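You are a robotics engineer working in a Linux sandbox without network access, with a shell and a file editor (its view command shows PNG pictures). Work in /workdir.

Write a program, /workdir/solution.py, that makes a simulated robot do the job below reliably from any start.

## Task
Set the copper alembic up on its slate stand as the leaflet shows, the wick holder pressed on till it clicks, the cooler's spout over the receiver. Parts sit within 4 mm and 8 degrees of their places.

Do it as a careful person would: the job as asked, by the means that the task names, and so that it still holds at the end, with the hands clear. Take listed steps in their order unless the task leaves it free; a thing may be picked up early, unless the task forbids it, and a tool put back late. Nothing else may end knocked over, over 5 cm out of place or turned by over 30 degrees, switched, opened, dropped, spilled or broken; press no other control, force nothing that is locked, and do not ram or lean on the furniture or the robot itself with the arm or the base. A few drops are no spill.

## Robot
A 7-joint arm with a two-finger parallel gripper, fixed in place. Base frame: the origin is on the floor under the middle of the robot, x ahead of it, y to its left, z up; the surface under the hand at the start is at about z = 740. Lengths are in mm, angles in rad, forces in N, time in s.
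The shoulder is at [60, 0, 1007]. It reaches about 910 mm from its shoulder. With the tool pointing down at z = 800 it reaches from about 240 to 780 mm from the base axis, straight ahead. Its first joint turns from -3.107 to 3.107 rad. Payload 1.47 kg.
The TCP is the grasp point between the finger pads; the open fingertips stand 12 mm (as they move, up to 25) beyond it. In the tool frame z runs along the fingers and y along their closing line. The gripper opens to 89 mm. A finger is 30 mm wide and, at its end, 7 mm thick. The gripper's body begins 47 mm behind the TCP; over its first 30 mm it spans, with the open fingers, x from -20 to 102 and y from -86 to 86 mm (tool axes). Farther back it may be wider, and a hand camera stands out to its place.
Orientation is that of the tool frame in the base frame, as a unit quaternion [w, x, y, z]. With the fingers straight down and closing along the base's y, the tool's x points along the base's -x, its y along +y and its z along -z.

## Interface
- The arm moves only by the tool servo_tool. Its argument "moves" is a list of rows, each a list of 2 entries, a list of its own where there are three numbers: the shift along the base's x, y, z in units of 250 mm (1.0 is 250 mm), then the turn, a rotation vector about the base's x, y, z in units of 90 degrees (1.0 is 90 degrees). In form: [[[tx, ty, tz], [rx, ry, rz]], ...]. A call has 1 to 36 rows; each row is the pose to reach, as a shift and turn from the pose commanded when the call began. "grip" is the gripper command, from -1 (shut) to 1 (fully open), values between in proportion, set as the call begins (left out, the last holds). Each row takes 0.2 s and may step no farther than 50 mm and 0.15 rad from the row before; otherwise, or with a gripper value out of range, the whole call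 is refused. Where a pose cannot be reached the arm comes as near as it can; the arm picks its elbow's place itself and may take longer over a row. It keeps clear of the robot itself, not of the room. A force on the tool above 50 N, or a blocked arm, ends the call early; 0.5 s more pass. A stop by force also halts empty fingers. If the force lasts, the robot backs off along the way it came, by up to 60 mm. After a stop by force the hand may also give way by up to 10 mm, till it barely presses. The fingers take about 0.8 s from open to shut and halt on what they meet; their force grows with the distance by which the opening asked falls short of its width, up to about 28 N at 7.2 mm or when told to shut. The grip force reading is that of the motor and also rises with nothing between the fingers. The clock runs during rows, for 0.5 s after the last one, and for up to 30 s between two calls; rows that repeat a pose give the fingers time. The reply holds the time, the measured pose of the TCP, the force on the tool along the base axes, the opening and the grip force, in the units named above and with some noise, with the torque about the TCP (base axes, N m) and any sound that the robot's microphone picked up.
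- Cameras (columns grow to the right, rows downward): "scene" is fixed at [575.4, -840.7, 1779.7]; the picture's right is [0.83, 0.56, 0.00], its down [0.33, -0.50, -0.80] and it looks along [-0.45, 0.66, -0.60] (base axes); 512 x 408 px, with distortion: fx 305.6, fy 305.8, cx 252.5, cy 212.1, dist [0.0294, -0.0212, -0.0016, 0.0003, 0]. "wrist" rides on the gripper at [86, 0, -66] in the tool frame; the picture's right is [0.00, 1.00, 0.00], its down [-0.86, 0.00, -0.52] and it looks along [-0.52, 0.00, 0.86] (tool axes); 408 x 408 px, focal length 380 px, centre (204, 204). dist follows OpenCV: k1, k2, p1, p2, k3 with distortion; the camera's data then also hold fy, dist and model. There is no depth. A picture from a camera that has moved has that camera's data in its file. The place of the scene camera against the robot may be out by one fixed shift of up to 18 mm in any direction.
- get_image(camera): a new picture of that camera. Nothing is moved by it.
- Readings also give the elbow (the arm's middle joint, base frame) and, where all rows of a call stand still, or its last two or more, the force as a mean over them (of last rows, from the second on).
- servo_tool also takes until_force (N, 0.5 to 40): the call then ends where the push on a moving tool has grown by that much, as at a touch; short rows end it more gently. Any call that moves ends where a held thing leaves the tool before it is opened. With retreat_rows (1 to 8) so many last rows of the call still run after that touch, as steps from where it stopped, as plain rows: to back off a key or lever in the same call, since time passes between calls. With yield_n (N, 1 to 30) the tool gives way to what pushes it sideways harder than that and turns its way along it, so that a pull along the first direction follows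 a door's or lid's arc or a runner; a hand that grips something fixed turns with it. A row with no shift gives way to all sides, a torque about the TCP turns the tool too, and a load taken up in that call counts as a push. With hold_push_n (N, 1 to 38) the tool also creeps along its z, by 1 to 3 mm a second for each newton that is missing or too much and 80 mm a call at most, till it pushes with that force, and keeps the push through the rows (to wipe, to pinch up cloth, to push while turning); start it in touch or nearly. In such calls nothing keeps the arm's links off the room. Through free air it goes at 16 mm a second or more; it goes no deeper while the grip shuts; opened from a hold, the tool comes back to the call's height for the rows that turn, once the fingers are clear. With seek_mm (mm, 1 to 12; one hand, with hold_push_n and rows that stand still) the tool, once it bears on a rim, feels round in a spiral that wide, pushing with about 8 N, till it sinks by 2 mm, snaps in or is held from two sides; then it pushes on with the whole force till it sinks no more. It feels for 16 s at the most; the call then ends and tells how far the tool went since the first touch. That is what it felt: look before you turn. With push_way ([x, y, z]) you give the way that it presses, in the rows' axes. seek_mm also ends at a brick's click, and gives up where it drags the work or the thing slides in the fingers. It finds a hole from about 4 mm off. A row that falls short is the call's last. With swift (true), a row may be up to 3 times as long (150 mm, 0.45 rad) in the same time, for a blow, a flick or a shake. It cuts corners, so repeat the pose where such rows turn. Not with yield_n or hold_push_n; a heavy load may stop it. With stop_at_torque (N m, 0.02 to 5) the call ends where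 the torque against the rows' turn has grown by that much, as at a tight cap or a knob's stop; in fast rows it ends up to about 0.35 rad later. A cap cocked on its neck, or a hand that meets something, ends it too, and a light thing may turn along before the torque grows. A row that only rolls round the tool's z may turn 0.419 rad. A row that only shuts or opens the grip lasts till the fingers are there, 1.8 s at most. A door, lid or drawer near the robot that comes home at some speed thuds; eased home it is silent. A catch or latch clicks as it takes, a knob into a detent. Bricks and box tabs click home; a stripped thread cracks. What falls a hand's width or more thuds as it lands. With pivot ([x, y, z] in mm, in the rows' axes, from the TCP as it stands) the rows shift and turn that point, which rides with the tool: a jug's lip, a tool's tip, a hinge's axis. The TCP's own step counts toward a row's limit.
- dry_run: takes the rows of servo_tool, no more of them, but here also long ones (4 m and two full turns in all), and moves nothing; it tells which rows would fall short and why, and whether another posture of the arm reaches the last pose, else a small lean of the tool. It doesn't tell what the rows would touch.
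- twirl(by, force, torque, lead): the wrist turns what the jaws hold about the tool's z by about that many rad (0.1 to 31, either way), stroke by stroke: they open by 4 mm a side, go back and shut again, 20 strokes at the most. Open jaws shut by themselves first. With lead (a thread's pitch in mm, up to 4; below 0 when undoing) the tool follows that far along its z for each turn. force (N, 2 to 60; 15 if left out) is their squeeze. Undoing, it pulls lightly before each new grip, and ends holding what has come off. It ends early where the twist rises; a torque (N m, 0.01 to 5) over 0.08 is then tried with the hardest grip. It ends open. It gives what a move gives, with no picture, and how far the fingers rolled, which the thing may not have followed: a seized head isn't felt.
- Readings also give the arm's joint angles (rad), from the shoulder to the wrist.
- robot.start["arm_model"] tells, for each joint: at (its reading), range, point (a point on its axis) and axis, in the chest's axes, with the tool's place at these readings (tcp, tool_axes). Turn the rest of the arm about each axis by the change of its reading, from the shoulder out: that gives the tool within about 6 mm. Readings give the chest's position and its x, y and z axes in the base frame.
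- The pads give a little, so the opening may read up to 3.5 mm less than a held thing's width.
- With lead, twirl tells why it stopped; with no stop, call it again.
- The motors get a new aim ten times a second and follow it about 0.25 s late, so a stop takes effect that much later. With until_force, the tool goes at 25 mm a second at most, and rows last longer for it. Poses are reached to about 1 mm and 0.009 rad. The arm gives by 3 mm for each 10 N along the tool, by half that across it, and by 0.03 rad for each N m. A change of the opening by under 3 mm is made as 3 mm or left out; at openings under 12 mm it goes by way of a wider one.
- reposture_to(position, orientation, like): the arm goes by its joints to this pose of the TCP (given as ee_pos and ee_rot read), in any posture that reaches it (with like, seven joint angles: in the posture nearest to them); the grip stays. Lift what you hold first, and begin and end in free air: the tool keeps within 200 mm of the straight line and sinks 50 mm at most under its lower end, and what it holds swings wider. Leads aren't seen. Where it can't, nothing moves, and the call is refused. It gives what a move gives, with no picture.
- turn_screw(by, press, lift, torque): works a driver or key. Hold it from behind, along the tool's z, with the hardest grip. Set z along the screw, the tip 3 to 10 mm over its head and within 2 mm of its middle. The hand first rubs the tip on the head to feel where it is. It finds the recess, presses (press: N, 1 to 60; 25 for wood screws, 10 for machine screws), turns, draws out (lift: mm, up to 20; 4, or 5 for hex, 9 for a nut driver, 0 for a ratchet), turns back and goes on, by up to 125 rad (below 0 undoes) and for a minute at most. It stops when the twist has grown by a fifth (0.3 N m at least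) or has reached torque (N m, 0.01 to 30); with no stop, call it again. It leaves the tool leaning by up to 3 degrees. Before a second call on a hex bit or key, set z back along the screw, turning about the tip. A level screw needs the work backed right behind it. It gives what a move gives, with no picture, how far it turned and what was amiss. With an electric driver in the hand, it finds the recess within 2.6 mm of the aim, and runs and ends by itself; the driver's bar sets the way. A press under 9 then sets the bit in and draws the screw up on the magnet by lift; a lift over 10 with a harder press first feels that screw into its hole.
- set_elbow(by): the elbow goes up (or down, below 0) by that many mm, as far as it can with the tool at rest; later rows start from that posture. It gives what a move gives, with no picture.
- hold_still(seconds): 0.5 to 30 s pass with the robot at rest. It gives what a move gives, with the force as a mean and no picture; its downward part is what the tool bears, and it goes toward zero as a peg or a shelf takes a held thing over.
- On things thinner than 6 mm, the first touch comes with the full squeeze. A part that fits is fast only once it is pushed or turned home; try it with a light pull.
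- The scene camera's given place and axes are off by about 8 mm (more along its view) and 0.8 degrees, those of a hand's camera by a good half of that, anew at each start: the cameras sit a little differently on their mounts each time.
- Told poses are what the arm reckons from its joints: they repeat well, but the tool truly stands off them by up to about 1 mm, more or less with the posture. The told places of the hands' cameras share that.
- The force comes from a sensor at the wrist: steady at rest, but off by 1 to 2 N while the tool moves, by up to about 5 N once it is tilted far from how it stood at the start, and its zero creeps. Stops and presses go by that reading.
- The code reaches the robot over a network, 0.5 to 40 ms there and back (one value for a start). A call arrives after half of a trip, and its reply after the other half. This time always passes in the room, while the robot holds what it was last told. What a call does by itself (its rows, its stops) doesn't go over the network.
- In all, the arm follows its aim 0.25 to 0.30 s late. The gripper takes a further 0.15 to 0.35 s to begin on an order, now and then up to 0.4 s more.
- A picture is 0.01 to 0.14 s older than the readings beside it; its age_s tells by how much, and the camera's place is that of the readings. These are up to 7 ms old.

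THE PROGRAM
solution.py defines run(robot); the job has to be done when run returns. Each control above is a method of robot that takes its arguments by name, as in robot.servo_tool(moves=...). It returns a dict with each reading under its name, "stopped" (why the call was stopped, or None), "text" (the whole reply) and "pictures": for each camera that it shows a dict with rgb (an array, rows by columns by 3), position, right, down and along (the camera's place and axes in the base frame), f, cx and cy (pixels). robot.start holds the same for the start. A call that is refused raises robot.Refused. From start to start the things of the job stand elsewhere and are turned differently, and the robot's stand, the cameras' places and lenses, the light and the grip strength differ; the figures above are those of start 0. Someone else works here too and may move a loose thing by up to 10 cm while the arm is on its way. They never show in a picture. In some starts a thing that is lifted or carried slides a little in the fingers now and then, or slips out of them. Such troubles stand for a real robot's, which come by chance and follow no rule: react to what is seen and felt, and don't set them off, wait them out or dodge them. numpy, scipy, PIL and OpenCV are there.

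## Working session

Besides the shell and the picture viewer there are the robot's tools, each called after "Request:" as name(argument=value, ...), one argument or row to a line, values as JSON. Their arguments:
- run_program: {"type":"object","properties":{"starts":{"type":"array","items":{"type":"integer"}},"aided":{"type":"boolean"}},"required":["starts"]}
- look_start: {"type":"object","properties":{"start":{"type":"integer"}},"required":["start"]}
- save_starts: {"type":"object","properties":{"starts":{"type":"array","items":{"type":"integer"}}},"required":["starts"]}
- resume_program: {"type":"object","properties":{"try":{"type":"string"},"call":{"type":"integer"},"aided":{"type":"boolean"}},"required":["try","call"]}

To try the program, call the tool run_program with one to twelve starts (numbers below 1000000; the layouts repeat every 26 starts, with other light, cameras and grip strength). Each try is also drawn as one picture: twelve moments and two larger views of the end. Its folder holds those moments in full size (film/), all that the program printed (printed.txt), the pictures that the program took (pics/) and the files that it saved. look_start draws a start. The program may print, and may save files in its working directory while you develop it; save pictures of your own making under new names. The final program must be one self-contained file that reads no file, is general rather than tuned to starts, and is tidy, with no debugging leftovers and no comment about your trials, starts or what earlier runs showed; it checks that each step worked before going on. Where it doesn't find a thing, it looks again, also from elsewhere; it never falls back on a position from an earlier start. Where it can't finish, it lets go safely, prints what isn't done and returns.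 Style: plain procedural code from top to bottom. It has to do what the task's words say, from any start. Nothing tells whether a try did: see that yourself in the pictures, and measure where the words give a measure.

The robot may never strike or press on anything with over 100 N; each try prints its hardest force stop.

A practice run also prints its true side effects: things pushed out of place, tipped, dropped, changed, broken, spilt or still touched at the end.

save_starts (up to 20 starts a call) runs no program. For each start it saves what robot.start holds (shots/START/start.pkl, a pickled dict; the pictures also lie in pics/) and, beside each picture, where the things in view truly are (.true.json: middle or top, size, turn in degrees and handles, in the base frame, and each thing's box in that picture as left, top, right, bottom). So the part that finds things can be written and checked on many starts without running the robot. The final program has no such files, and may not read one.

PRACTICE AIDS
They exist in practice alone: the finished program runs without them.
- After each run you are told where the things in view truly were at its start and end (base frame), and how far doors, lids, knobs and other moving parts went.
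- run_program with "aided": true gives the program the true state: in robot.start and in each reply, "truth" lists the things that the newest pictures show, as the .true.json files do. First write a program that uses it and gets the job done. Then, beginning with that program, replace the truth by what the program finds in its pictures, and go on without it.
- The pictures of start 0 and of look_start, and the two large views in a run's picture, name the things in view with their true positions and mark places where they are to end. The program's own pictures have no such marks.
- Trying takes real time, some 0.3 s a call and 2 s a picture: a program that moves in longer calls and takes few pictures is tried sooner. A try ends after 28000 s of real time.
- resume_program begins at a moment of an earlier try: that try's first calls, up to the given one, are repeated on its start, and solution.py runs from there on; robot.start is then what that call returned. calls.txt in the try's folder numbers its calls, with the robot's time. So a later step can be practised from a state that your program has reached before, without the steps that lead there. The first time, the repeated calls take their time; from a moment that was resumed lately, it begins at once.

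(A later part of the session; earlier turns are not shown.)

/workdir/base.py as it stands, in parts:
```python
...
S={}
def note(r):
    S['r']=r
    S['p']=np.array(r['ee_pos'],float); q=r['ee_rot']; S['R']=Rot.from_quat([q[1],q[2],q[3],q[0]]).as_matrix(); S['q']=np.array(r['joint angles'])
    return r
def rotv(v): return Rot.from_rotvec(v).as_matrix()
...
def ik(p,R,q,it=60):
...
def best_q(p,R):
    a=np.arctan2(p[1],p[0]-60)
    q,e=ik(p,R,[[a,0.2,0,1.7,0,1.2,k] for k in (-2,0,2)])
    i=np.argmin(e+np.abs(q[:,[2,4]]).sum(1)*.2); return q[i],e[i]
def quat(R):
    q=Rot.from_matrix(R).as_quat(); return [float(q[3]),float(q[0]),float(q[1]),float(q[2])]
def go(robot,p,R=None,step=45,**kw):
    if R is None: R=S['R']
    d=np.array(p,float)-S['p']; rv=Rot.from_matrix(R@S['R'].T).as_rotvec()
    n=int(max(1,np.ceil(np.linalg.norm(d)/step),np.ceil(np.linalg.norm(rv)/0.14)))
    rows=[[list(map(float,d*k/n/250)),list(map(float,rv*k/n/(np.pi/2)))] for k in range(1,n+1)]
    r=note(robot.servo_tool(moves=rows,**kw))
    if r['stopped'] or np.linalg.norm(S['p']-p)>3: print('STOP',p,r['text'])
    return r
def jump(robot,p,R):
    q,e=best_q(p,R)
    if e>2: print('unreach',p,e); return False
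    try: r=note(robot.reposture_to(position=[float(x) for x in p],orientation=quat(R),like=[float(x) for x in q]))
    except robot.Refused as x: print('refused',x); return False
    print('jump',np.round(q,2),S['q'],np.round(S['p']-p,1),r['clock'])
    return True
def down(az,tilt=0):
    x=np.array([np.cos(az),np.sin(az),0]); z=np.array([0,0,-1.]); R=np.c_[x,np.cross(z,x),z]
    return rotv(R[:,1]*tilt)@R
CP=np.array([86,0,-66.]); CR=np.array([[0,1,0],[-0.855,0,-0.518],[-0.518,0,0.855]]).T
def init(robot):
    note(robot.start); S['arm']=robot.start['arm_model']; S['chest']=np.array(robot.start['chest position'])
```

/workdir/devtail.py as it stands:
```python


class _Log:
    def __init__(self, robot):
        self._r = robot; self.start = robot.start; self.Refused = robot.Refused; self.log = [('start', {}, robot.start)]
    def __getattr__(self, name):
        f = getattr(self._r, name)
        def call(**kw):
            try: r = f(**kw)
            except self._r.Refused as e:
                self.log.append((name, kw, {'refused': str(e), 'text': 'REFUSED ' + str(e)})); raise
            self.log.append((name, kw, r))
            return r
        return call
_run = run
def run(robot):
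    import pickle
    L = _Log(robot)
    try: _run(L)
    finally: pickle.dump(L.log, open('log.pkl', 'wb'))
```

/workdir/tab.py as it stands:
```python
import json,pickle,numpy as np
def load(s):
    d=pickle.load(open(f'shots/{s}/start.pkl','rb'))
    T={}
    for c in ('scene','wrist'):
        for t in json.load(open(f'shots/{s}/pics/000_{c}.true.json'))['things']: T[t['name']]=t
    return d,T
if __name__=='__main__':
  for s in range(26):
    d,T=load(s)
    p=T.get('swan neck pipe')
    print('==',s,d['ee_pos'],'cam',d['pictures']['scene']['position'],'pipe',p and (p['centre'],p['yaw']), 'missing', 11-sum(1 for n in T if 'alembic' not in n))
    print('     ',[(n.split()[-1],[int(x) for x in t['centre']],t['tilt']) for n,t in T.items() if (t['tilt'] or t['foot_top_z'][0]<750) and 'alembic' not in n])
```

```bash
cd /workdir; head -c 7000 runs/006_start0/printed.txt
```

```text
1 88.8 0.1 0.8 None
0.75 78.0 0.0 1.9 None
0.5 66.8 0.1 3.1 None
0.25 56.0 0.0 4.5 None
0 44.0 0.1 5.6 None
-0.25 32.8 0.2 6.8 None
-0.5 22.0 0.1 8.0 None
-0.75 10.8 0.0 9.1 None
-1 0.0 22.5 10.3 None
1 88.4 0.1 12.1 None
skip burner 0
jump [ 0.82 -0.44  0.01  2.43  0.    1.15  1.52] [ 0.757 -0.443  0.066  2.431  0.033  1.152  1.492] [-0.3  0.3 -0.5] 17.6
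burner 1 [ 0.771 -0.314  0.058  2.604  0.026  0.855  1.506] [ 0.6 -0.1  0.5]
jump [ 0.99 -0.44 -0.01  2.43 -0.    1.15 -1.52] [ 0.986 -0.443 -0.003  2.429  0.     1.154 -1.525] [-0.2 -0.2  0.4] 24.1
burner 2 [ 9.790e-01 -3.160e-01  3.000e-03  2.609e+00  2.000e-03  8.460e-01
 -1.525e+00] [0.3 0.3 0.1]
jump [ 1.21 -1.    0.1   2.84 -0.25  1.08 -2.14] [ 1.23  -1.004  0.079  2.838 -0.265  1.082 -2.131] [-0.1  0.1 -0.1] 27.9
burner 3 [ 1.192 -0.885  0.106  3.058 -0.325  0.749 -2.023] [ 0.1 -0.1 -0.1]
jump [ 0.6  -1.   -0.1   2.84  0.25  1.08  2.14] [ 0.565 -1.002 -0.063  2.836  0.281  1.086  2.117] [-0.2 -0.1 -0.1] 35.7
burner 4 [ 0.614 -0.885 -0.093  3.058  0.335  0.749  2.018] [ 0.  -0.3 -0.3]
jump [ 1.35 -0.72 -0.    2.83  0.    0.49 -0.  ] [ 1.342 -0.717  0.01   2.829  0.016  0.487 -0.009] [-0.3  0.  -0.1] 41.2
stove 0 [ 1.346 -0.445  0.009  2.976  0.028  0.073 -0.023] [ 0.5 -0.1 -0.2]
jump [ 1.29 -0.2   0.02  2.22  0.    1.12  1.56] [ 1.22  -0.197  0.084  2.215  0.021  1.126  1.545] [ 0.3  0.5 -0.4] 46.0
stove 1 [ 1.203 -0.086  0.11   2.382  0.007  0.843  1.555] [-0.2 -0.4  0.7]
jump [ 1.41 -0.2  -0.02  2.22 -0.    1.12 -1.56] [ 1.412 -0.201 -0.023  2.218 -0.003  1.122 -1.562] [ 0.3 -0.1  0.4] 52.6
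stove 2 [ 1.395e+00 -8.000e-02 -2.000e-03  2.381e+00 -5.000e-03  8.400e-01
 -1.550e+00] [-0.8  0.1 -1.1]
jump [ 1.53 -0.64  0.06  2.66 -0.3   0.86 -2.2 ] [ 1.522 -0.639  0.068  2.665 -0.3    0.855 -2.201] [-0.3 -0.2  0.4] 56.6
stove 3 [ 1.438 -0.463  0.117  2.826 -0.415  0.525 -2.063] [-0.1  0.4 -0.8]
jump [ 1.17 -0.64 -0.06  2.66  0.3   0.86  2.2 ] [ 1.127 -0.632 -0.024  2.658  0.34   0.869  2.164] [ 0.5  0.  -0.1] 64.6
stove 4 [ 1.215 -0.468 -0.061  2.829  0.45   0.531  2.046] [-0.4 -0.3 -0.2]
jump [ 1.19 -0.31 -0.    2.55  0.    0.37 -0.  ] [ 1.18  -0.316  0.012  2.55   0.012  0.365 -0.009] [-0.1 -0.2 -0.5] 70.2
insert 0 [ 1.173 -0.098  0.023  2.655  0.024  0.042 -0.017] [0.1 0.5 0.4]
jump [ 1.12  0.12  0.03  1.86 -0.    1.16  1.56] [ 1.079  0.119  0.075  1.861 -0.01   1.162  1.566] [ 0.3 -0.2  0.2] 75.0
insert 1 [ 1.072  0.213  0.086  2.014 -0.024  0.915  1.576] [-0.5  0.1  0.2]
jump [ 1.26  0.12 -0.03  1.86  0.    1.16 -1.56] [ 1.147  0.119  0.091  1.862 -0.012  1.159 -1.55 ] [ 0.1  0.4 -0.3] 81.6
insert 2 [ 1.222  0.209  0.012  2.018 -0.003  0.913 -1.555] [-0.4 -0.8 -0.1]
jump [ 1.35 -0.3   0.03  2.41 -0.35  0.77 -2.19] [ 1.335 -0.297  0.045  2.409 -0.351  0.768 -2.189] [-0.5 -0.1  0.1] 85.6
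insert 3 [ 1.269 -0.133  0.075  2.536 -0.513  0.492 -2.021] [-0.  -0.5 -0.3]
jump [ 1.03 -0.29 -0.03  2.41  0.35  0.77  2.19] [ 0.979 -0.293  0.021  2.403  0.372  0.778  2.171] [-0.4 -0.1  0.1] 93.9
insert 4 [ 1.014 -0.131  0.024  2.532  0.543  0.499  2.004] [ 0.2  0.  -0.4]
jump [ 1.35  0.11  0.    2.1   0.    0.4  -0.  ] [ 1.302  0.11   0.045  2.094 -0.01   0.396  0.007] [-0.   0.7  0.2] 99.4
boiler 0 [ 1.297  0.267  0.044  2.189 -0.045  0.145  0.037] [-0.1 -0.9 -0.1]
jump [ 1.31  0.61  0.03  1.16 -0.02  1.37  1.59] [ 1.328  0.606  0.005  1.164 -0.003  1.372  1.588] [-0.3  0.1 -0.5] 104.3
boiler 1 [ 1.321  0.644  0.01   1.368 -0.007  1.129  1.588] [ 0.6 -0.1  0.8]
jump [ 1.38  0.6  -0.03  1.16  0.02  1.37 -1.59] [ 1.337  0.604  0.038  1.164 -0.023  1.372 -1.573] [ 0.4 -0.1  0.2] 110.9
boiler 2 [ 1.353  0.646  0.016  1.367 -0.01   1.129 -1.578] [-0.3  0.5  0.7]
jump [ 1.45  0.17  0.02  1.9  -0.33  0.79 -2.28] [ 1.4    0.175  0.073  1.895 -0.354  0.796 -2.262] [ 0.3 -0.2  0. ] 114.9
boiler 3 [ 1.389  0.298  0.065  2.002 -0.454  0.579 -2.145] [-0.4  0.3  0.2]
jump [ 1.24  0.17 -0.02  1.9   0.33  0.79  2.28] [ 1.283  0.176 -0.063  1.895  0.351  0.796  2.265] [ 0.2  0.1 -0.1] 123.0
boiler 4 [1.204 0.293 0.044 2.012 0.41  0.559 2.175] [-0.  -0.4  0.1]
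jump [ 1.1   0.02  0.    2.2   0.    0.38 -0.  ] [ 0.997  0.021  0.099  2.201  0.009  0.377 -0.012] [ 0.6 -0.4  0.5] 128.7
dome 0 [ 1.002  0.133  0.091  2.272 -0.079  0.195  0.07 ] [-1.1  0.7 -0.7]
jump [ 1.01  0.48  0.04  1.35 -0.02  1.3   1.55] [ 1.009  0.48   0.04   1.36  -0.017  1.3    1.553] [0.2 0.1 0.1] 133.1
dome 1 [ 1.009  0.518  0.04   1.475 -0.024  1.154  1.557] [0.3 0.1 0.7]
jump [ 1.15  0.48 -0.03  1.36  0.02  1.3  -1.58] [ 1.098  0.48   0.038  1.361 -0.021  1.3   -1.56 ] [-0.1 -0.1 -0.4] 139.3
dome 2 [ 1.117  0.538  0.009  1.532 -0.009  1.072 -1.567] [0.9 0.1 1.4]
jump [ 1.22  0.06  0.02  2.04 -0.35  0.77 -2.25] [ 1.101  0.061  0.134  2.039 -0.353  0.768 -2.241] [-0.1 -0.1 -0.3] 143.2
dome 3 [ 1.192  0.199  0.023  2.142 -0.476  0.548 -2.108] [0.1 0.3 0.2]
jump [ 0.93 -0.04 -0.02  2.14  0.37  0.77  2.18] [ 0.908 -0.037 -0.003  2.147  0.372  0.775  2.175] [ 0.1 -0.7 -0.3] 151.2
dome 4 [0.909 0.052 0.016 2.231 0.435 0.607 2.098] [-0.   0.5  1. ]
skip column 0
jump [ 0.62 -0.41  0.01  2.4   0.    1.15  1.55] [ 0.642 -0.407 -0.009  2.403 -0.003  1.145  1.553] [ 0.  -0.2 -0.7] 154.8
column 1 [ 6.270e-01 -2.790e-01  7.000e-03  2.578e+00  2.000e-03  8.430e-01
  1.550e+00] [0.3 0.2 1.3]
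jump [ 0.74 -0.41 -0.01  2.4  -0.    1.15 -1.55] [ 0.752 -0.408 -0.019  2.402 -0.009  1.143 -1.546] [0.  0.1 0. ] 161.4
column 2 [ 0.747 -0.278 -0.016  2.58  -0.007  0.841 -1.538] [-0.3 -0.3 -0.1]
jump [ 0.92 -0.9   0.08  2.8  -0.26  1.   -2.19] [ 0.93  -0.906  0.07   2.806 -0.274  0.991 -2.178] [ 0.   0.1 -0.7] 165.2
column 3 [ 0.881 -0.756  0.093  3.    -0.347  0.661 -2.072] [-0.7 -0.6  0.3]
jump [ 0.44 -0.9  -0.08  2.8   0.26  1.    2.19] [ 0.435 -0.902 -0.073  2.8    0.267  1.     2.182] [-0.1 -0.4  0.7] 173.4
column 4 [ 0.499 -0.754 -0.115  3.005  0.333  0.648  2.08 ] [-0.4 -0.  -1.1]
jump [ 0.43 -0.87  0.    2.91  0.    0.57 -0.  ] [ 4.330e-01 -8.740e-01  3.000e-03  2.906e+00  2.000e-03  5.690e-01
  0.000e+00] [-0.   0.5 -0.3] 179.1
receiver 0 [ 4.310e-01 -6.130e-01  2.000e-03  3.075e+00  5.000e-03  1.400e-01
 -3.000e-03] [-0.1 -0.3  0.1]
jump [ 0.38 -0.3  -0.    2.31 -0.    1.13  1.55] [ 0.354 -0.305  0.023  2.314  0.01   1.134  1.538] [-0.3  0.3  0.4] 183.9
receiver 1 [ 0.344 -0.182  0.037  2.487  0.003  0.833  1.55 ] [ 0.5 -0.6 -0.7]
jump [ 0.48 -0.3   0.    2.31  0.    1.13 -1.55] [ 0.501 -0.304 -0.012  2.316 -0.009  1.129 -1.541] [ 0.3 -0.4 -0.5] 190.5
receiver 2 [ 0.499 -0.182 -0.014  2.485  0.003  0.838 -1.55 ] [-0.3  0.1  0. ]
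jump [ 0.65 -0.79  0.07  2.75 -0.28  0.93 -2.18] [ 0.668 -0.787  0.059  2.749 -0.297  0.932 -2.173] [ 0.1 -0.  -0.7] 194.3
receiver 3 [ 0.604 -0.623  0.091  2.93  -0.398  0.593 -2.042] [-0.4  0.3  0.7]
jump [ 0.21 -0.79 -0.07  2.75  0.28  0.93  2.18] [ 0.182 -0.787 -0.042  2.745  0.311  0.941  2.162] [-0.3  0.1 -0.2] 202.2
receiver 4 [ 0.239 -0.62  -0.065  2.929  0.422  0.6    2.026] [-0.2 -0.8  0.2]
jump [ 0.35 -0.31  0.    2.55  0.    0.37 -0.  ] [ 0.379 -0.314
```

```bash
cd /workdir; cat > crops.py <<'E'
import pickle,cv2,numpy as np
L=pickle.load(open('runs/006_start0/log.pkl','rb'))
P=[r for n,k,r in L if n=='get_image']
T={t['name'].split()[-1]:t for t in L[0][2]['truth']}
rows={}
for r in P:
    if 'name' not in r: continue
    c=r['pictures']['wrist']; t=T[r['name']]
    d=np.array(t['centre'])-c['position']; z=d@c['along']; u=c['cx']+c['f']*d@c['right']/z; v=c['cy']+c['f']*d@c['down']/z
    s=max(t['size'])*0.72*c['f']/z
    M=np.array([[s/170,0,u-s],[0,s/170,v-s]])
    rows.setdefault(r['name'],[]).append(cv2.warpAffine(c['rgb'][:,:,::-1],M,(340,340),flags=cv2.INTER_CUBIC|cv2.WARP_INVERSE_MAP))
def mk(ns): return np.vstack([np.hstack(([np.zeros((340,340,3),np.uint8)]*5+rows[n])[-5:][:4]) for n in ns])
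cv2.imwrite('v/a.png',mk(['boiler','dome','column','receiver']))
cv2.imwrite('v/b.png',mk(['holder','cooler','coil','pipe']))
cv2.imwrite('v/c.png',np.hstack([r['pictures']['wrist']['rgb'][204:,:,::-1] for r in P[:5:2]]))
E
python3 crops.py
```

```text
(no output)
```

View /workdir/v/a.png

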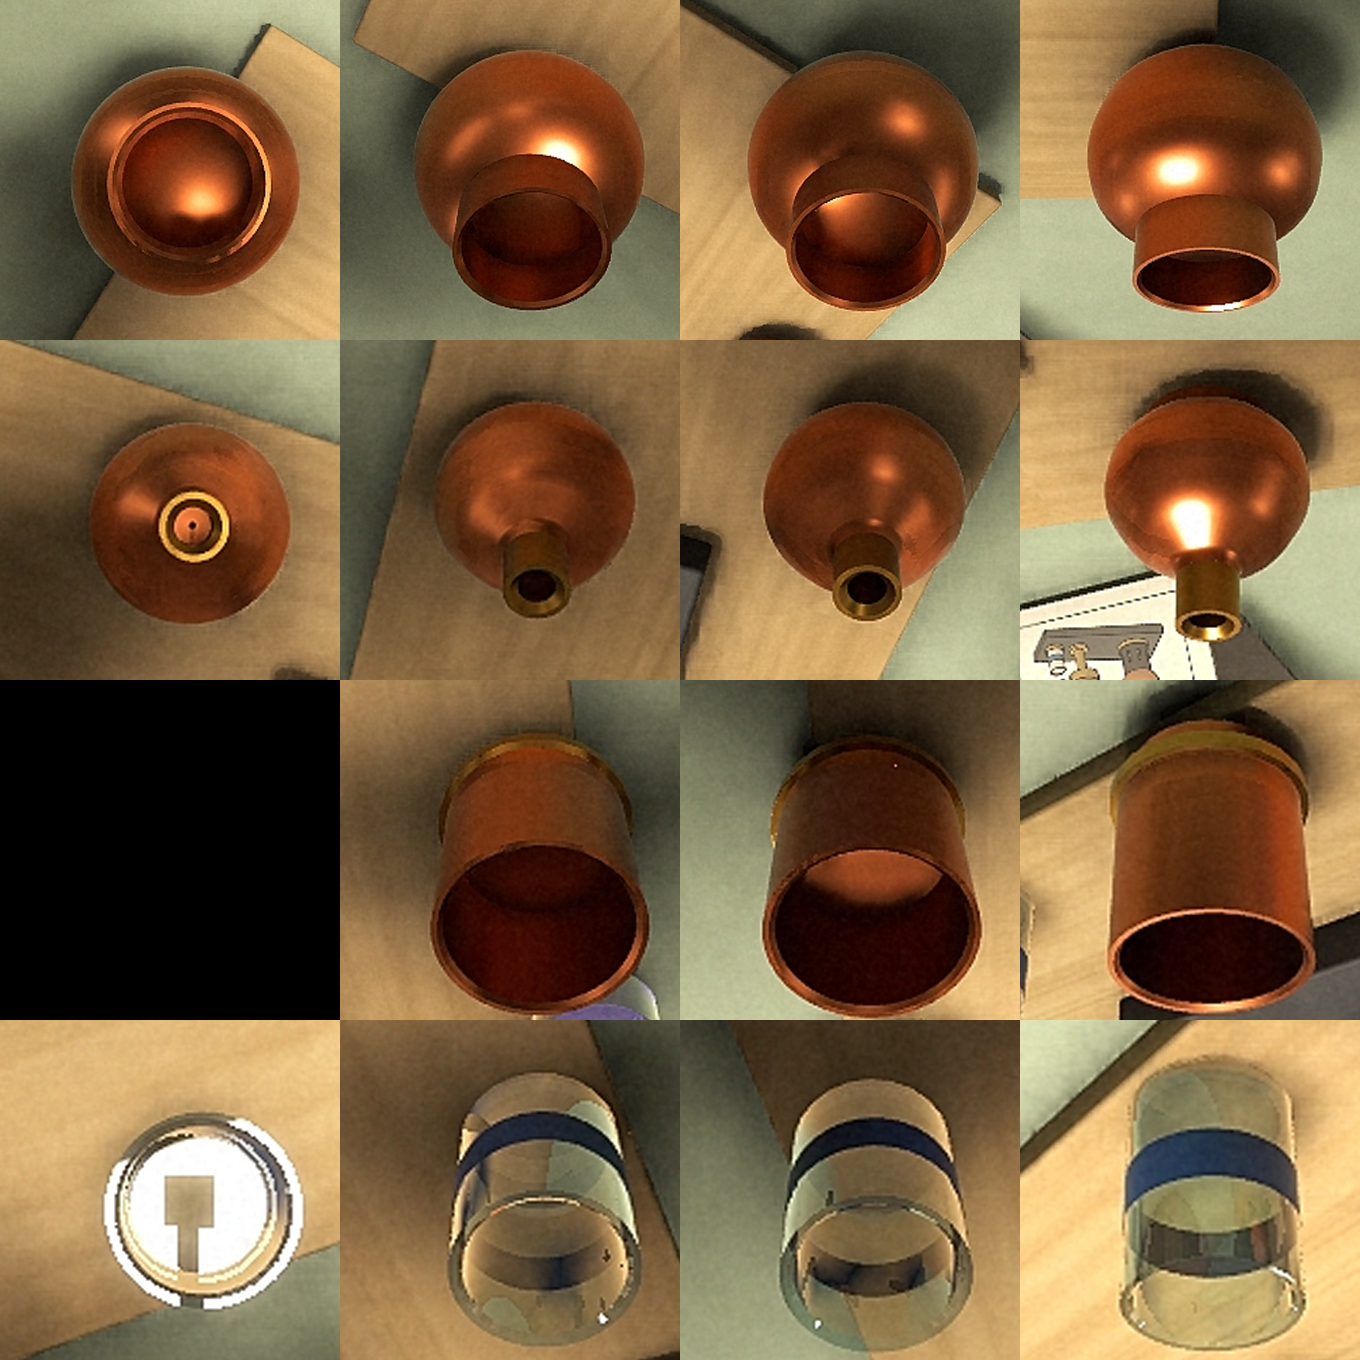

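View /workdir/v/b.png

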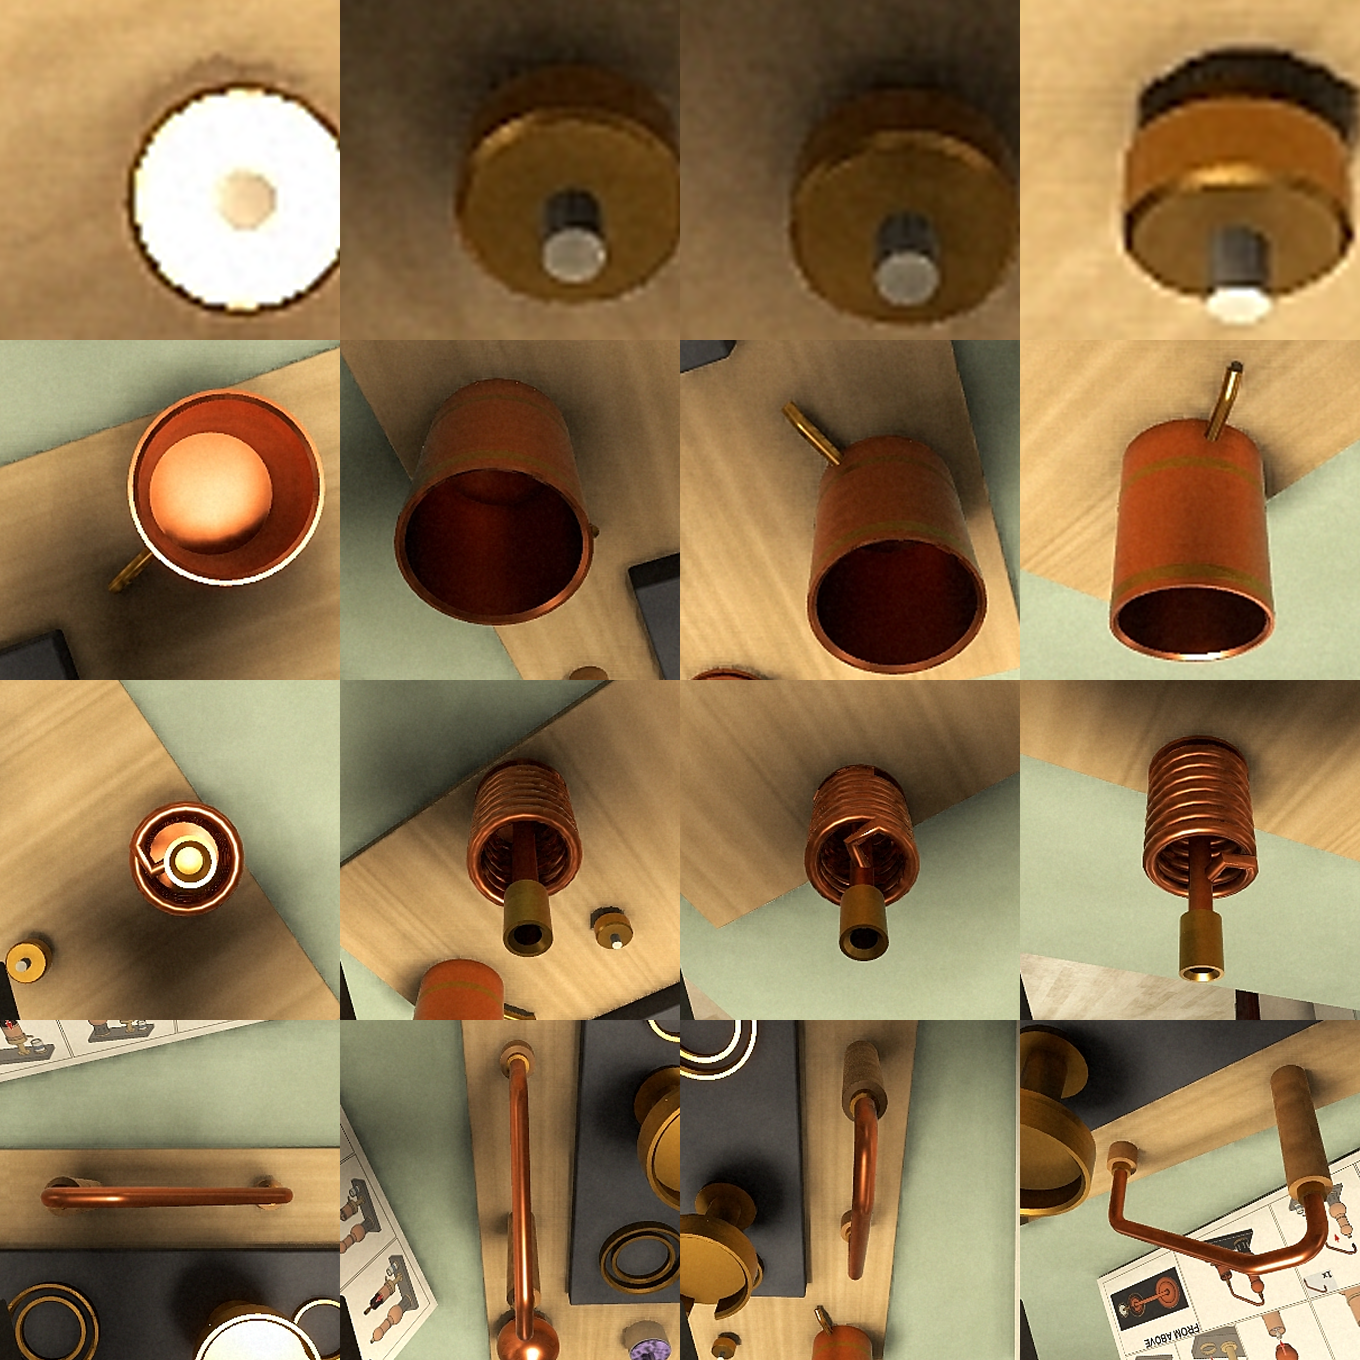

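View /workdir/v/c.png

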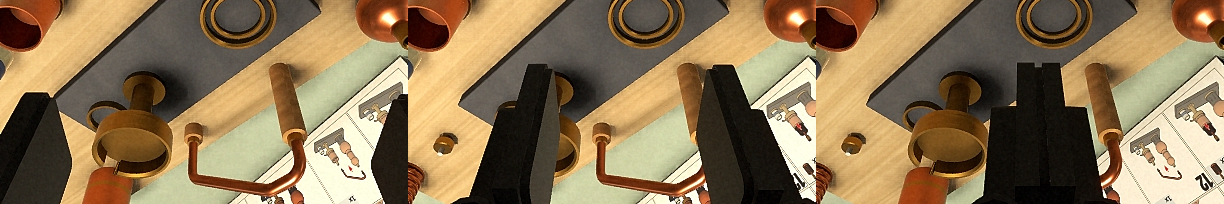

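```bash
cd /workdir; python3 - <<'E'
import numpy as np,cv2
from tab import load
from scipy.spatial.transform import Rotation as Rot
ims=[]
for s in range(26):
    d,T=load(s); c=d['pictures']['wrist']; q=d['ee_rot']; R=Rot.from_quat(q[1:]+q[:1]).as_matrix()
    print(s,c['f'],c['cx'],c['cy'],c.get('dist'),np.round(R.T@(c['position']-d['ee_pos']),1),np.round(R.T@c['along'],3),np.round(R.T@c['right'],3),d['joint angles'], d['opening'])
    ims.append(cv2.resize(c['rgb'][:,:,::-1],(230,230),interpolation=cv2.INTER_AREA))
ims+=[ims[0]*0]*2
cv2.imwrite('v/a.png',np.vstack([np.hstack(ims[i*7:i*7+7]) for i in range(4)]))
E
```

```text
0 380.3 204.0 204.0 None [ 86.8  -1.1 -66.2] [-0.518  0.001  0.855] [-0.     1.    -0.001] [1.124, -0.176, 0.007, 2.138, 0.002, 1.18, -2.012] 88.8
1 380.3 204.0 204.0 None [ 87.4   0.6 -66.1] [-0.518 -0.001  0.856] [-0.001  1.     0.   ] [-1.567, -0.813, 0.923, 1.922, 0.628, 1.747, 2.438] 88.8
2 380.3 204.0 204.0 None [ 85.3  -0.3 -66.1] [-0.518 -0.001  0.856] [-0.     1.     0.001] [1.173, -0.604, -0.562, 2.168, -0.307, 1.506, -2.424] 88.7
3 380.3 204.0 204.0 None [ 88.1   1.1 -65. ] [-0.517  0.     0.856] [-0.  1.  0.] [0.969, -0.443, -0.284, 2.072, -0.122, 1.499, -2.424] 88.8
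4 380.3 204.0 204.0 None [ 85.5  -0.5 -66.6] [-0.517  0.     0.856] [-0.     1.    -0.001] [0.492, 0.014, 0.056, 1.693, -0.002, 1.436, -2.595] 88.9
5 380.3 204.0 204.0 None [ 87.1   1.1 -66.1] [-0.519 -0.     0.855] [-0.  1.  0.] [1.524, 0.075, 0.01, 1.672, 0.0, 1.395, -1.607] 88.7
6 380.3 204.0 204.0 None [ 85.6   1.2 -66.3] [-0.518 -0.001  0.855] [-0.     1.     0.001] [1.306, -0.96, -0.747, 2.129, -0.607, 1.78, -2.468] 88.9
7 380.3 204.0 204.0 None [ 87.5  -0.2 -66.7] [-0.518 -0.     0.856] [-0.  1.  0.] [0.99, -0.312, -0.67, 2.192, -0.206, 1.206, -2.726] 88.8
8 380.3 204.0 204.0 None [ 86.3   0.9 -66.6] [-0.517 -0.001  0.856] [-0.001  1.     0.001] [1.286, -0.583, -0.623, 2.098, -0.326, 1.536, -2.386] 88.8
9 380.3 204.0 204.0 None [ 87.8  -0.2 -66.1] [-0.517 -0.     0.856] [0.001 1.    0.001] [0.956, -0.316, -0.667, 2.176, -0.206, 1.225, -2.756] 88.8
10 380.3 204.0 204.0 None [ 85.8   0.8 -66.5] [-0.517  0.001  0.856] [0.002 1.    0.   ] [0.773, 0.038, 0.026, 1.787, -0.002, 1.316, -2.342] 88.8
11 380.3 204.0 204.0 None [ 87.3   0.2 -66.2] [-0.517 -0.001  0.856] [0.001 1.    0.002] [1.014, -0.318, -0.646, 2.142, -0.197, 1.262, -2.69] 88.8
12 380.3 204.0 204.0 None [ 85.3   0.9 -66.4] [-0.516  0.     0.857] [ 0.  1. -0.] [0.559, 0.017, 0.047, 1.854, 0.0, 1.272, -2.534] 88.8
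13 380.3 204.0 204.0 None [ 86.1   1.3 -66.4] [-0.517  0.     0.856] [0. 1. 0.] [0.744, 0.033, 0.03, 1.733, -0.002, 1.375, -2.368] 88.9
14 380.3 204.0 204.0 None [ 86.    0.8 -66.3] [-0.518 -0.     0.855] [-0.001  1.     0.   ] [1.372, -0.759, -0.869, 1.965, -0.562, 1.702, -2.562] 88.8
15 380.3 204.0 204.0 None [ 87.2   1.1 -66.4] [-0.515 -0.     0.858] [-0.002  1.    -0.001] [1.134, -0.445, -0.517, 2.04, -0.215, 1.496, -2.464] 88.8
16 380.3 204.0 204.0 None [ 87.2   0.7 -65.9] [-0.517 -0.001  0.856] [-0.001  1.     0.   ] [1.054, -0.386, -0.424, 2.021, -0.155, 1.477, -2.466] 88.8
17 380.3 204.0 204.0 None [ 86.   -0.9 -66.4] [-0.516  0.001  0.856] [ 0.001  1.    -0.001] [1.194, -0.037, 0.009, 1.808, 0.0, 1.37, -1.941] 88.7
18 380.3 204.0 204.0 None [ 87.6  -0.7 -66.3] [-0.517  0.001  0.856] [ 0.  1. -0.] [0.876, 0.054, 0.016, 1.653, 0.0, 1.435, -2.248] 88.9
19 380.3 204.0 204.0 None [ 85.8  -1.  -66.2] [-0.516  0.001  0.856] [ 0.     1.    -0.001] [1.475, -0.129, 0.014, 1.84, 0.002, 1.431, -1.653] 88.8
20 380.3 204.0 204.0 None [ 87.6   0.4 -66.3] [-0.517  0.     0.856] [ 0.  1. -0.] [0.969, -0.002, 0.012, 1.845, 0.0, 1.299, -2.161] 88.8
21 380.3 204.0 204.0 None [ 86.3   0.  -65.9] [-0.519 -0.     0.855] [0.001 1.    0.001] [1.08, -0.25, -0.002, 1.963, 0.0, 1.428, -2.063] 88.7
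22 380.3 204.0 204.0 None [ 87.1  -1.  -66.3] [-0.518  0.     0.856] [-0.  1. -0.] [-0.574, -0.517, 0.276, 2.164, 0.134, 1.477, 2.796] 88.7
23 380.3 204.0 204.0 None [ 85.1  -0.6 -66.2] [-0.517 -0.     0.856] [-0.  1.  0.] [1.363, -0.126, 0.033, 2.047, 0.005, 1.22, -1.747] 88.9
24 380.3 204.0 204.0 None [ 85.3   0.  -66.2] [-0.517  0.001  0.856] [0.002 1.    0.   ] [1.262, -0.466, -0.656, 2.124, -0.283, 1.405, -2.433] 88.8
25 380.3 204.0 204.0 None [ 85.6   1.1 -66.1] [-0.517 -0.001  0.856] [-0.002  1.     0.   ] [-1.754, -1.056, 0.785, 2.072, 0.702, 1.878, 2.094] 88.9
```

View /workdir/v/a.png

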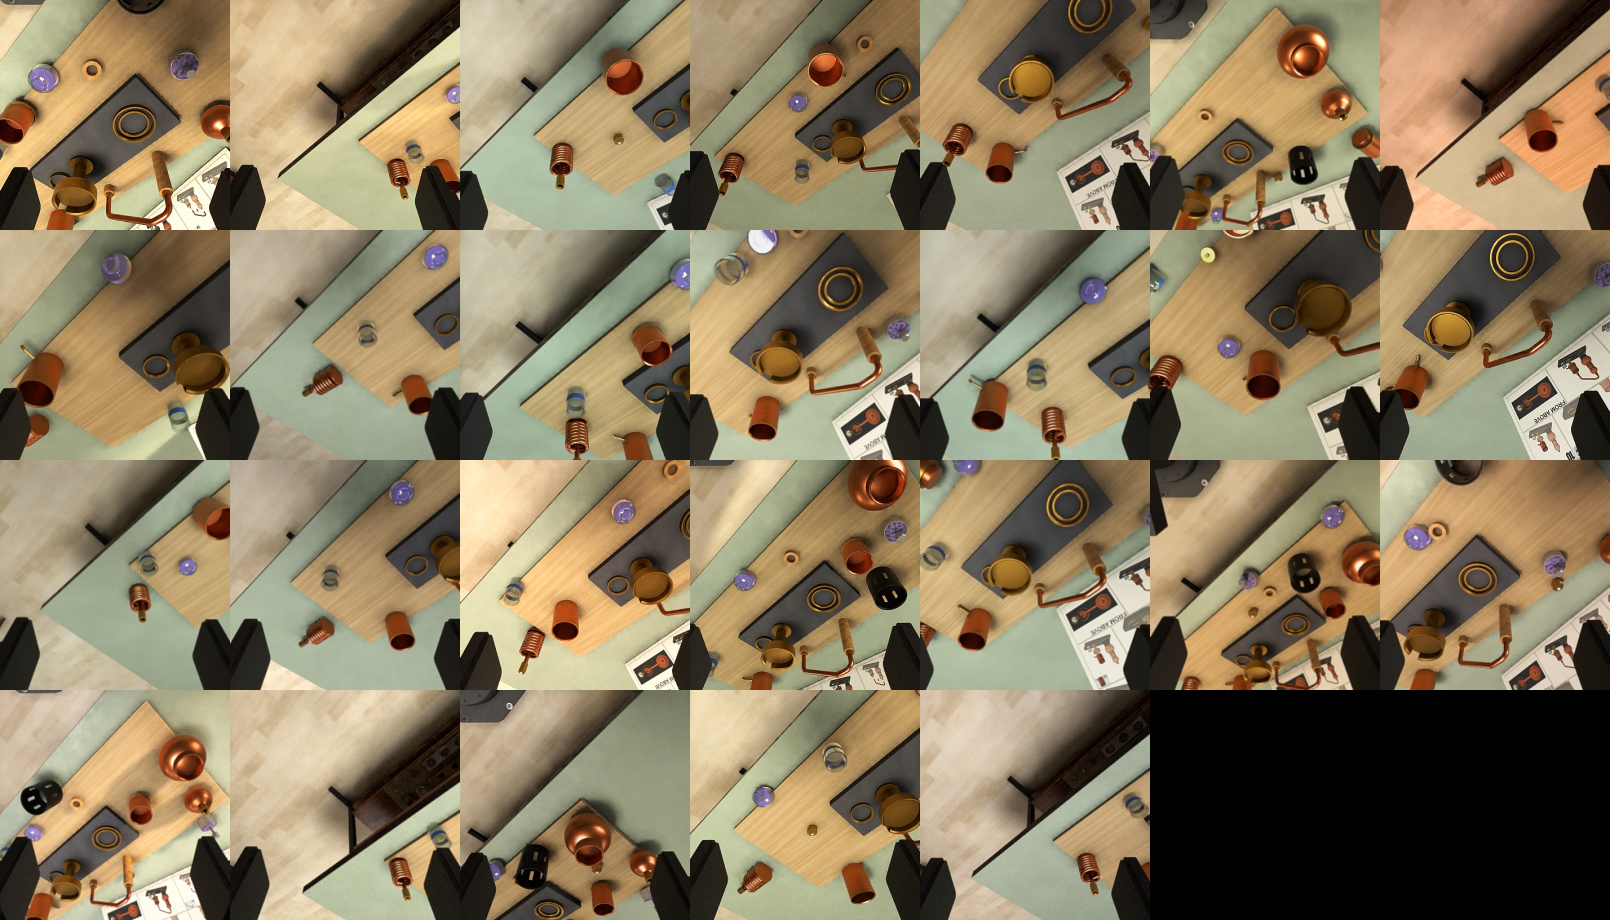

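```bash
cd /workdir; cat base.py > solution.py; cat >> solution.py <<'E'
def run(robot):
    init(robot)
    T={t['name'].split()[-1]:t for t in robot.start['truth']}
    c0=np.array(T['stand']['centre']); u=np.array([1,-1,0])/2**.5
    for du,z,d in((-80,775,170),(50,840,170),(105,775,230)):
      for k,(az,tl) in enumerate([(0.8,20),(-0.8,0),(2.4,0),(3.4,-22)]):
        c=c0+u*du; c[2]=z
        R=down(az,np.radians(tl)); al=(R@CR)[:,2]; dist=d
        while True:
            p=c-al*dist-R@CP
            if p[2]>900: break
            dist+=5
        if best_q(p,R)[1]>1: print('skip',k); continue
        go(robot,[S['p'][0],S['p'][1],980])
        if not jump(robot,np.array([p[0],p[1],980]),R): continue
        go(robot,p,R)
        robot.get_image(camera='wrist')['name']='stand'
    go(robot,[S['p'][0],S['p'][1],1100])
    jump(robot,np.array([450,0,1250.]),down(0,1.0))
    c=robot.start['pictures']['scene']
    p=c['position']+c['along']*560+c['right']*90
    z=c['right']
    for x in (-c['down'],c['along']):
        R=np.c_[x,np.cross(z,x),z]; U,_,V=np.linalg.svd(R); R=U@V
        q,e=ik(p,R,[[a,0.3,b,1.2,cc,dd,k] for a in(-1.4,-0.8) for b in(-1,0,1) for cc in(-1.5,0,1.5) for dd in (-0.5,1) for k in(-2,0,2)],100)
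        i=np.argmin(e+0.01*np.abs(q-S['q']).sum(1)); print(q[i],e[i])
        try: note(robot.reposture_to(position=[float(x) for x in p],orientation=quat(R),like=[float(x) for x in q[i]]))
        except robot.Refused as ex: print(ex); continue
        for g in (1,0,-1):
            r=note(robot.servo_tool(moves=[[[0,0,0],[0,0,0]]],grip=g))
            rr=robot.get_image(camera='scene'); rr['name']='hand'; rr['at']=r
E
cat devtail.py >> solution.py
```

```text
(no output)
```

Request:
run_program(
  starts=[0],
  aided=true,
)

```text
start 0: the program ran to its end; ended at 70 s after 58 calls; force stops 0; side effects: none; picture: runs/007_start0/film.png
truly, at the start (base frame, mm): glass spirit burner middle [271.0, 270.0, 768.0], turned -122.0 degrees; slotted iron stove middle [150.0, 402.0, 784.0], turned -57.0 degrees; round copper boiler middle [202.0, 621.0, 793.0], turned -102.0 degrees; copper herb column middle [334.0, 222.0, 781.0], turned 41.0 degrees; packed herb insert middle [248.0, 472.0, 778.0], turned -10.0 degrees; copper onion dome middle [338.0, 542.0, 785.0], turned -136.0 degrees; blue banded receiver middle [406.0, 160.0, 777.0], turned -46.0 degrees; spouted copper cooler middle [607.0, 259.0, 789.0], turned 160.0 degrees; copper cooling coil middle [606.0, 106.0, 804.0], turned 87.0 degrees; swan neck pipe middle [474.0, 410.0, 817.0], turned -45.0 degrees; brass wick holder middle [537.0, 176.0, 763.0], turned 96.0 degrees; slate alembic stand middle [403.0, 347.0, 801.0], turned -45.0 degrees; alembic parts board middle [396.0, 340.0, 789.0], turned -45.0 degrees
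truly, at the end (base frame, mm): glass spirit burner middle [271.0, 270.0, 768.0], turned -122.0 degrees; slotted iron stove middle [150.0, 402.0, 784.0], turned -57.0 degrees; round copper boiler middle [202.0, 621.0, 793.0], turned -102.0 degrees; copper herb column middle [334.0, 222.0, 781.0], turned 41.0 degrees; packed herb insert middle [248.0, 472.0, 778.0], turned -10.0 degrees; copper onion dome middle [338.0, 542.0, 785.0], turned -136.0 degrees; blue banded receiver middle [406.0, 160.0, 777.0], turned -46.0 degrees; spouted copper cooler middle [607.0, 259.0, 789.0], turned 160.0 degrees; copper cooling coil middle [606.0, 106.0, 804.0], turned 87.0 degrees; swan neck pipe middle [474.0, 410.0, 817.0], turned -45.0 degrees; brass wick holder middle [537.0, 176.0, 763.0], turned 96.0 degrees
jump [ 0.98 -0.19 -0.01  2.33 -0.1   0.66  0.24] [ 0.885 -0.195  0.089  2.33  -0.072  0.661  0.223] [0.1 0.2 0.5] 4.1
jump [ 0.87  0.06  0.02  1.93 -0.    1.15  1.69] [ 0.827  0.059  0.066  1.934 -0.003  1.148  1.696] [-0.  -0.3 -0.5] 8.6
jump [ 1.06  0.09 -0.04  1.89  0.    1.16 -1.39] [ 0.937  0.091  0.082  1.895 -0.01   1.155 -1.377] [ 0.2 -0.  -0.1] 14.7
jump [ 1.18 -0.32  0.06  2.41 -0.39  0.87 -1.93] [ 1.161 -0.323  0.084  2.412 -0.391  0.869 -1.934] [-0.2  0.3  0. ] 18.1
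jump [ 0.68 -0.25 -0.01  2.38  0.07  0.66 -0.18] [ 0.66  -0.248  0.009  2.381  0.079  0.663 -0.187] [ 0.2 -0.4  0.2] 22.7
jump [ 0.65  0.06  0.04  1.93 -0.    1.15  1.49] [ 0.545  0.063  0.145  1.932 -0.01   1.148  1.494] [-0.3  0.2 -0.3] 27.3
jump [ 0.72  0.06 -0.02  1.93  0.    1.15 -1.71] [ 0.7    0.058 -0.007  1.934  0.002  1.148 -1.709] [0.1 0.1 0.4] 33.6
jump [ 0.77 -0.25  0.01  2.38 -0.29  0.69 -2.42] [ 0.738 -0.25   0.042  2.381 -0.281  0.696 -2.438] [-0.3 -0.3  0.3] 37.1
jump [ 0.56 -0.17 -0.01  2.31  0.13  0.67 -0.34] [ 0.489 -0.175  0.054  2.307  0.161  0.675 -0.367] [ 0.1 -0.2 -0.6] 42.1
jump [ 0.47  0.11  0.05  1.87 -0.01  1.16  1.32] [ 0.414  0.113  0.105  1.866 -0.009  1.164  1.321] [0.1 0.  0.2] 46.8
jump [ 0.66  0.06 -0.02  1.93  0.    1.15 -1.76] [ 0.525  0.063  0.12   1.932 -0.003  1.145 -1.754] [-0.  -0.2 -0.4] 53.1
jump [ 0.71 -0.48  0.02  2.58 -0.25  0.71 -2.51] [ 0.721 -0.48   0.007  2.578 -0.251  0.714 -2.51 ] [-0.8 -0.2  0.2] 56.7
jump [-0.   -0.9   0.    2.44  0.    0.61  0.  ] [-0.003 -0.906  0.     2.442  0.009  0.604 -0.01 ] [ 0.3 -0.3 -0.5] 62.9
[ 1.48910508 -1.02140999 -1.11014744  0.53513816 -0.05578932  1.59710857
 -1.51477986] 5.535732062110076e-13
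[-1.18262098  1.07240912 -2.30494635  0.43943469 -2.19471935  2.0288652
 -2.91825745] 5.590073810908291e-13
it found no way there; nothing moved
```

```bash
cd /workdir; python3 - <<'E'
import pickle,cv2,numpy as np
from scipy.spatial.transform import Rotation as Rot
L=pickle.load(open('runs/007_start0/log.pkl','rb'))
ims=[]
for n,k,r in L:
    if r.get('name')=='hand':
        c=r['pictures']['scene']; a=r['at']; q=a['ee_rot']; R=Rot.from_quat(q[1:]+q[:1]).as_matrix(); p=np.array(a['ee_pos'])
        side=0 if abs(R[:,0]@c['along'])<0.5 else 1
        zz,xx=np.meshgrid(np.arange(-340,60,.5),np.arange(140,-110,-.5))
        X=p+zz[...,None]*R[:,2]+xx[...,None]*R[:,side]
        d=X-c['position']; z=d@c['along']; u=d@c['right']/z; v=d@c['down']/z; r2=u*u+v*v; k=1+c['dist'][0]*r2+c['dist'][1]*r2*r2
        im=cv2.remap(c['rgb'][:,:,::-1],(c['cx']+c['f']*u*k).astype('f4'),(c['cy']+c['fy']*v*k).astype('f4'),cv2.INTER_CUBIC)
        im=(255*(im/255)**0.7).astype('u1')
        for t in range(-300,60,50):
            for s in range(-100,140,50): cv2.drawMarker(im,(int((t+340)*2),int((140-s)*2)),(0,0,255) if t or s else (0,255,0),0,8)
        ims.append(im)
print(len(ims))
cv2.imwrite('v/a.png',np.vstack([np.hstack([ims[i],ims[i+3]]) for i in range(3)]))
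E
```

```text
3Traceback (most recent call last):
  File "<stdin>", line 18, in <module>
IndexError: list index out of range
```

View /workdir/v/a.png

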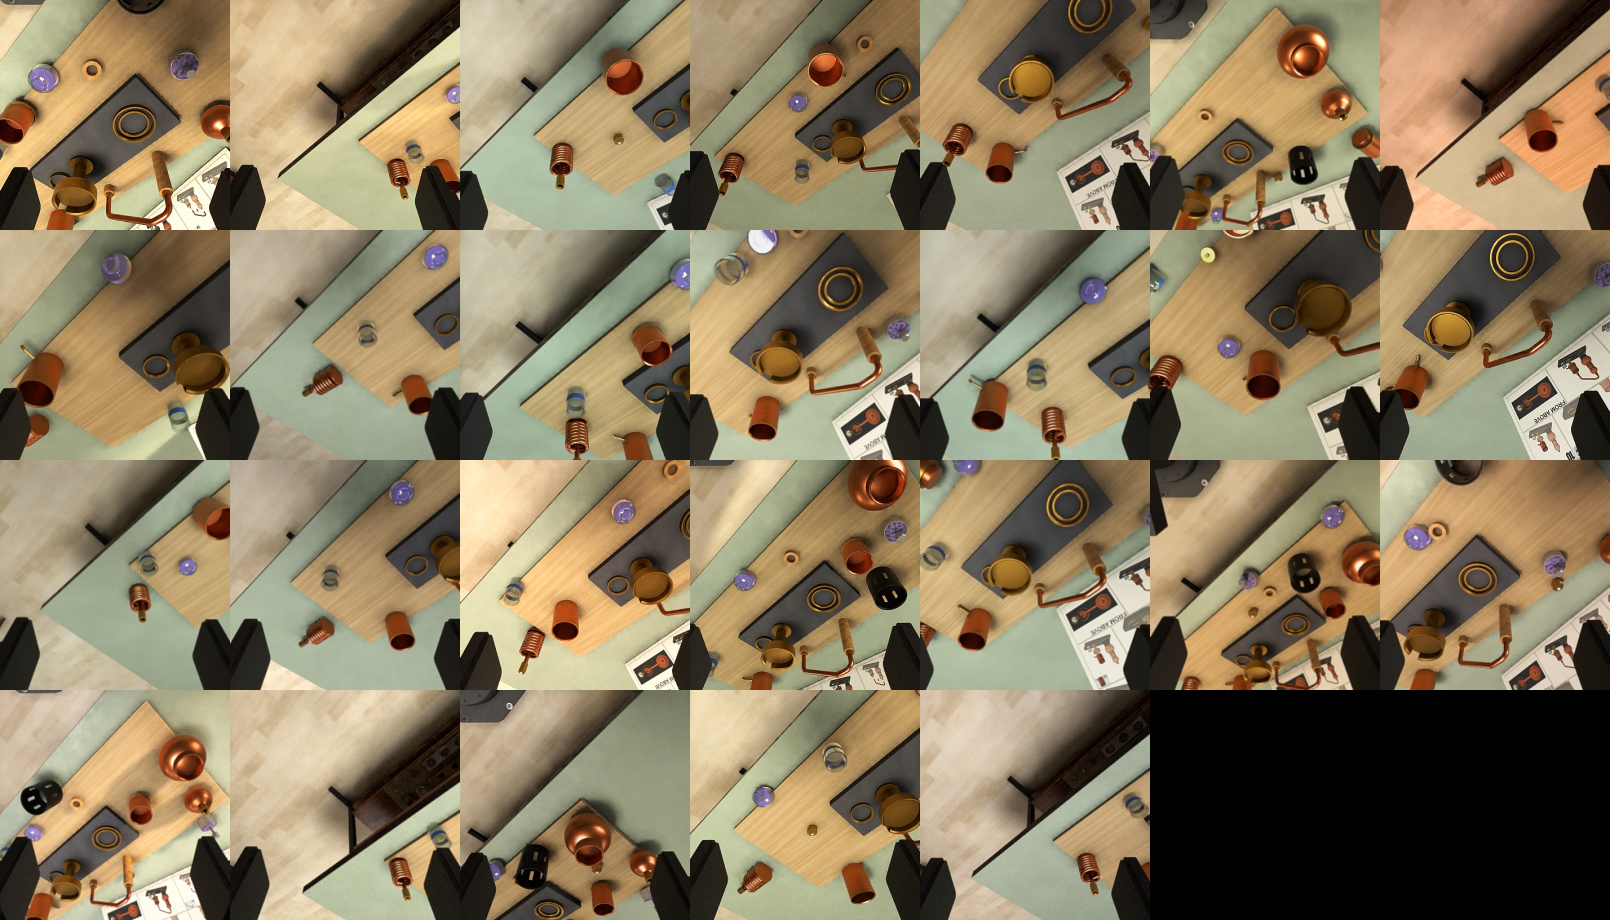

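```bash
cd /workdir; tail -3 runs/007_start0/calls.txt; cat base.py > solution.py; cat >> solution.py <<'E'
def run(robot):
    print(robot.start.keys())
    note(robot.servo_tool(moves=[[[0,0,0],[0,0,0]]]))
    go(robot,S['p'],S['R']@rotv([0,0,np.pi/2]))
    for g in (1,0,-1):
        r=note(robot.servo_tool(moves=[[[0,0,0],[0,0,0]]],grip=g))
        rr=robot.get_image(camera='scene'); rr['name']='hand'; rr['at']=r
E
cat devtail.py >> solution.py
```

```text
55 68.3 s get_image
56 69.7 s servo_tool
57 69.7 s get_image
```

Request:
resume_program(
  try="007_start0",
  call=57,
)

```text
start 0: the program ran to its end; ended at 78 s after 8 calls; force stops 0; side effects: none; picture: runs/008_start0/film.png
truly, at the start (base frame, mm): glass spirit burner middle [271.0, 270.0, 768.0], turned -122.0 degrees; slotted iron stove middle [150.0, 402.0, 784.0], turned -57.0 degrees; round copper boiler middle [202.0, 621.0, 793.0], turned -102.0 degrees; copper herb column middle [334.0, 222.0, 781.0], turned 41.0 degrees; packed herb insert middle [248.0, 472.0, 778.0], turned -10.0 degrees; copper onion dome middle [338.0, 542.0, 785.0], turned -136.0 degrees; blue banded receiver middle [406.0, 160.0, 777.0], turned -46.0 degrees; spouted copper cooler middle [607.0, 259.0, 789.0], turned 160.0 degrees; copper cooling coil middle [606.0, 106.0, 804.0], turned 87.0 degrees; swan neck pipe middle [474.0, 410.0, 817.0], turned -45.0 degrees; brass wick holder middle [537.0, 176.0, 763.0], turned 96.0 degrees; slate alembic stand middle [403.0, 347.0, 801.0], turned -45.0 degrees; alembic parts board middle [396.0, 340.0, 789.0], turned -45.0 degrees
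truly, at the end (base frame, mm): glass spirit burner middle [271.0, 270.0, 768.0], turned -122.0 degrees; slotted iron stove middle [150.0, 402.0, 784.0], turned -57.0 degrees; round copper boiler middle [202.0, 621.0, 793.0], turned -102.0 degrees; copper herb column middle [334.0, 222.0, 781.0], turned 41.0 degrees; packed herb insert middle [248.0, 472.0, 778.0], turned -10.0 degrees; copper onion dome middle [338.0, 542.0, 785.0], turned -136.0 degrees; blue banded receiver middle [406.0, 160.0, 777.0], turned -46.0 degrees; spouted copper cooler middle [607.0, 259.0, 789.0], turned 160.0 degrees; copper cooling coil middle [606.0, 106.0, 804.0], turned 87.0 degrees; swan neck pipe middle [474.0, 410.0, 817.0], turned -45.0 degrees; brass wick holder middle [537.0, 176.0, 763.0], turned 96.0 degrees
dict_keys(['stopped', 'text', 'clock', 'ee_pos', 'ee_rot', 'wrist_force', 'moment', 'opening', 'grasp_force', 'joint angles', 'elbow', 'chest position', 'chest axes', 'taken', 'pictures', 'arm_model'])
```

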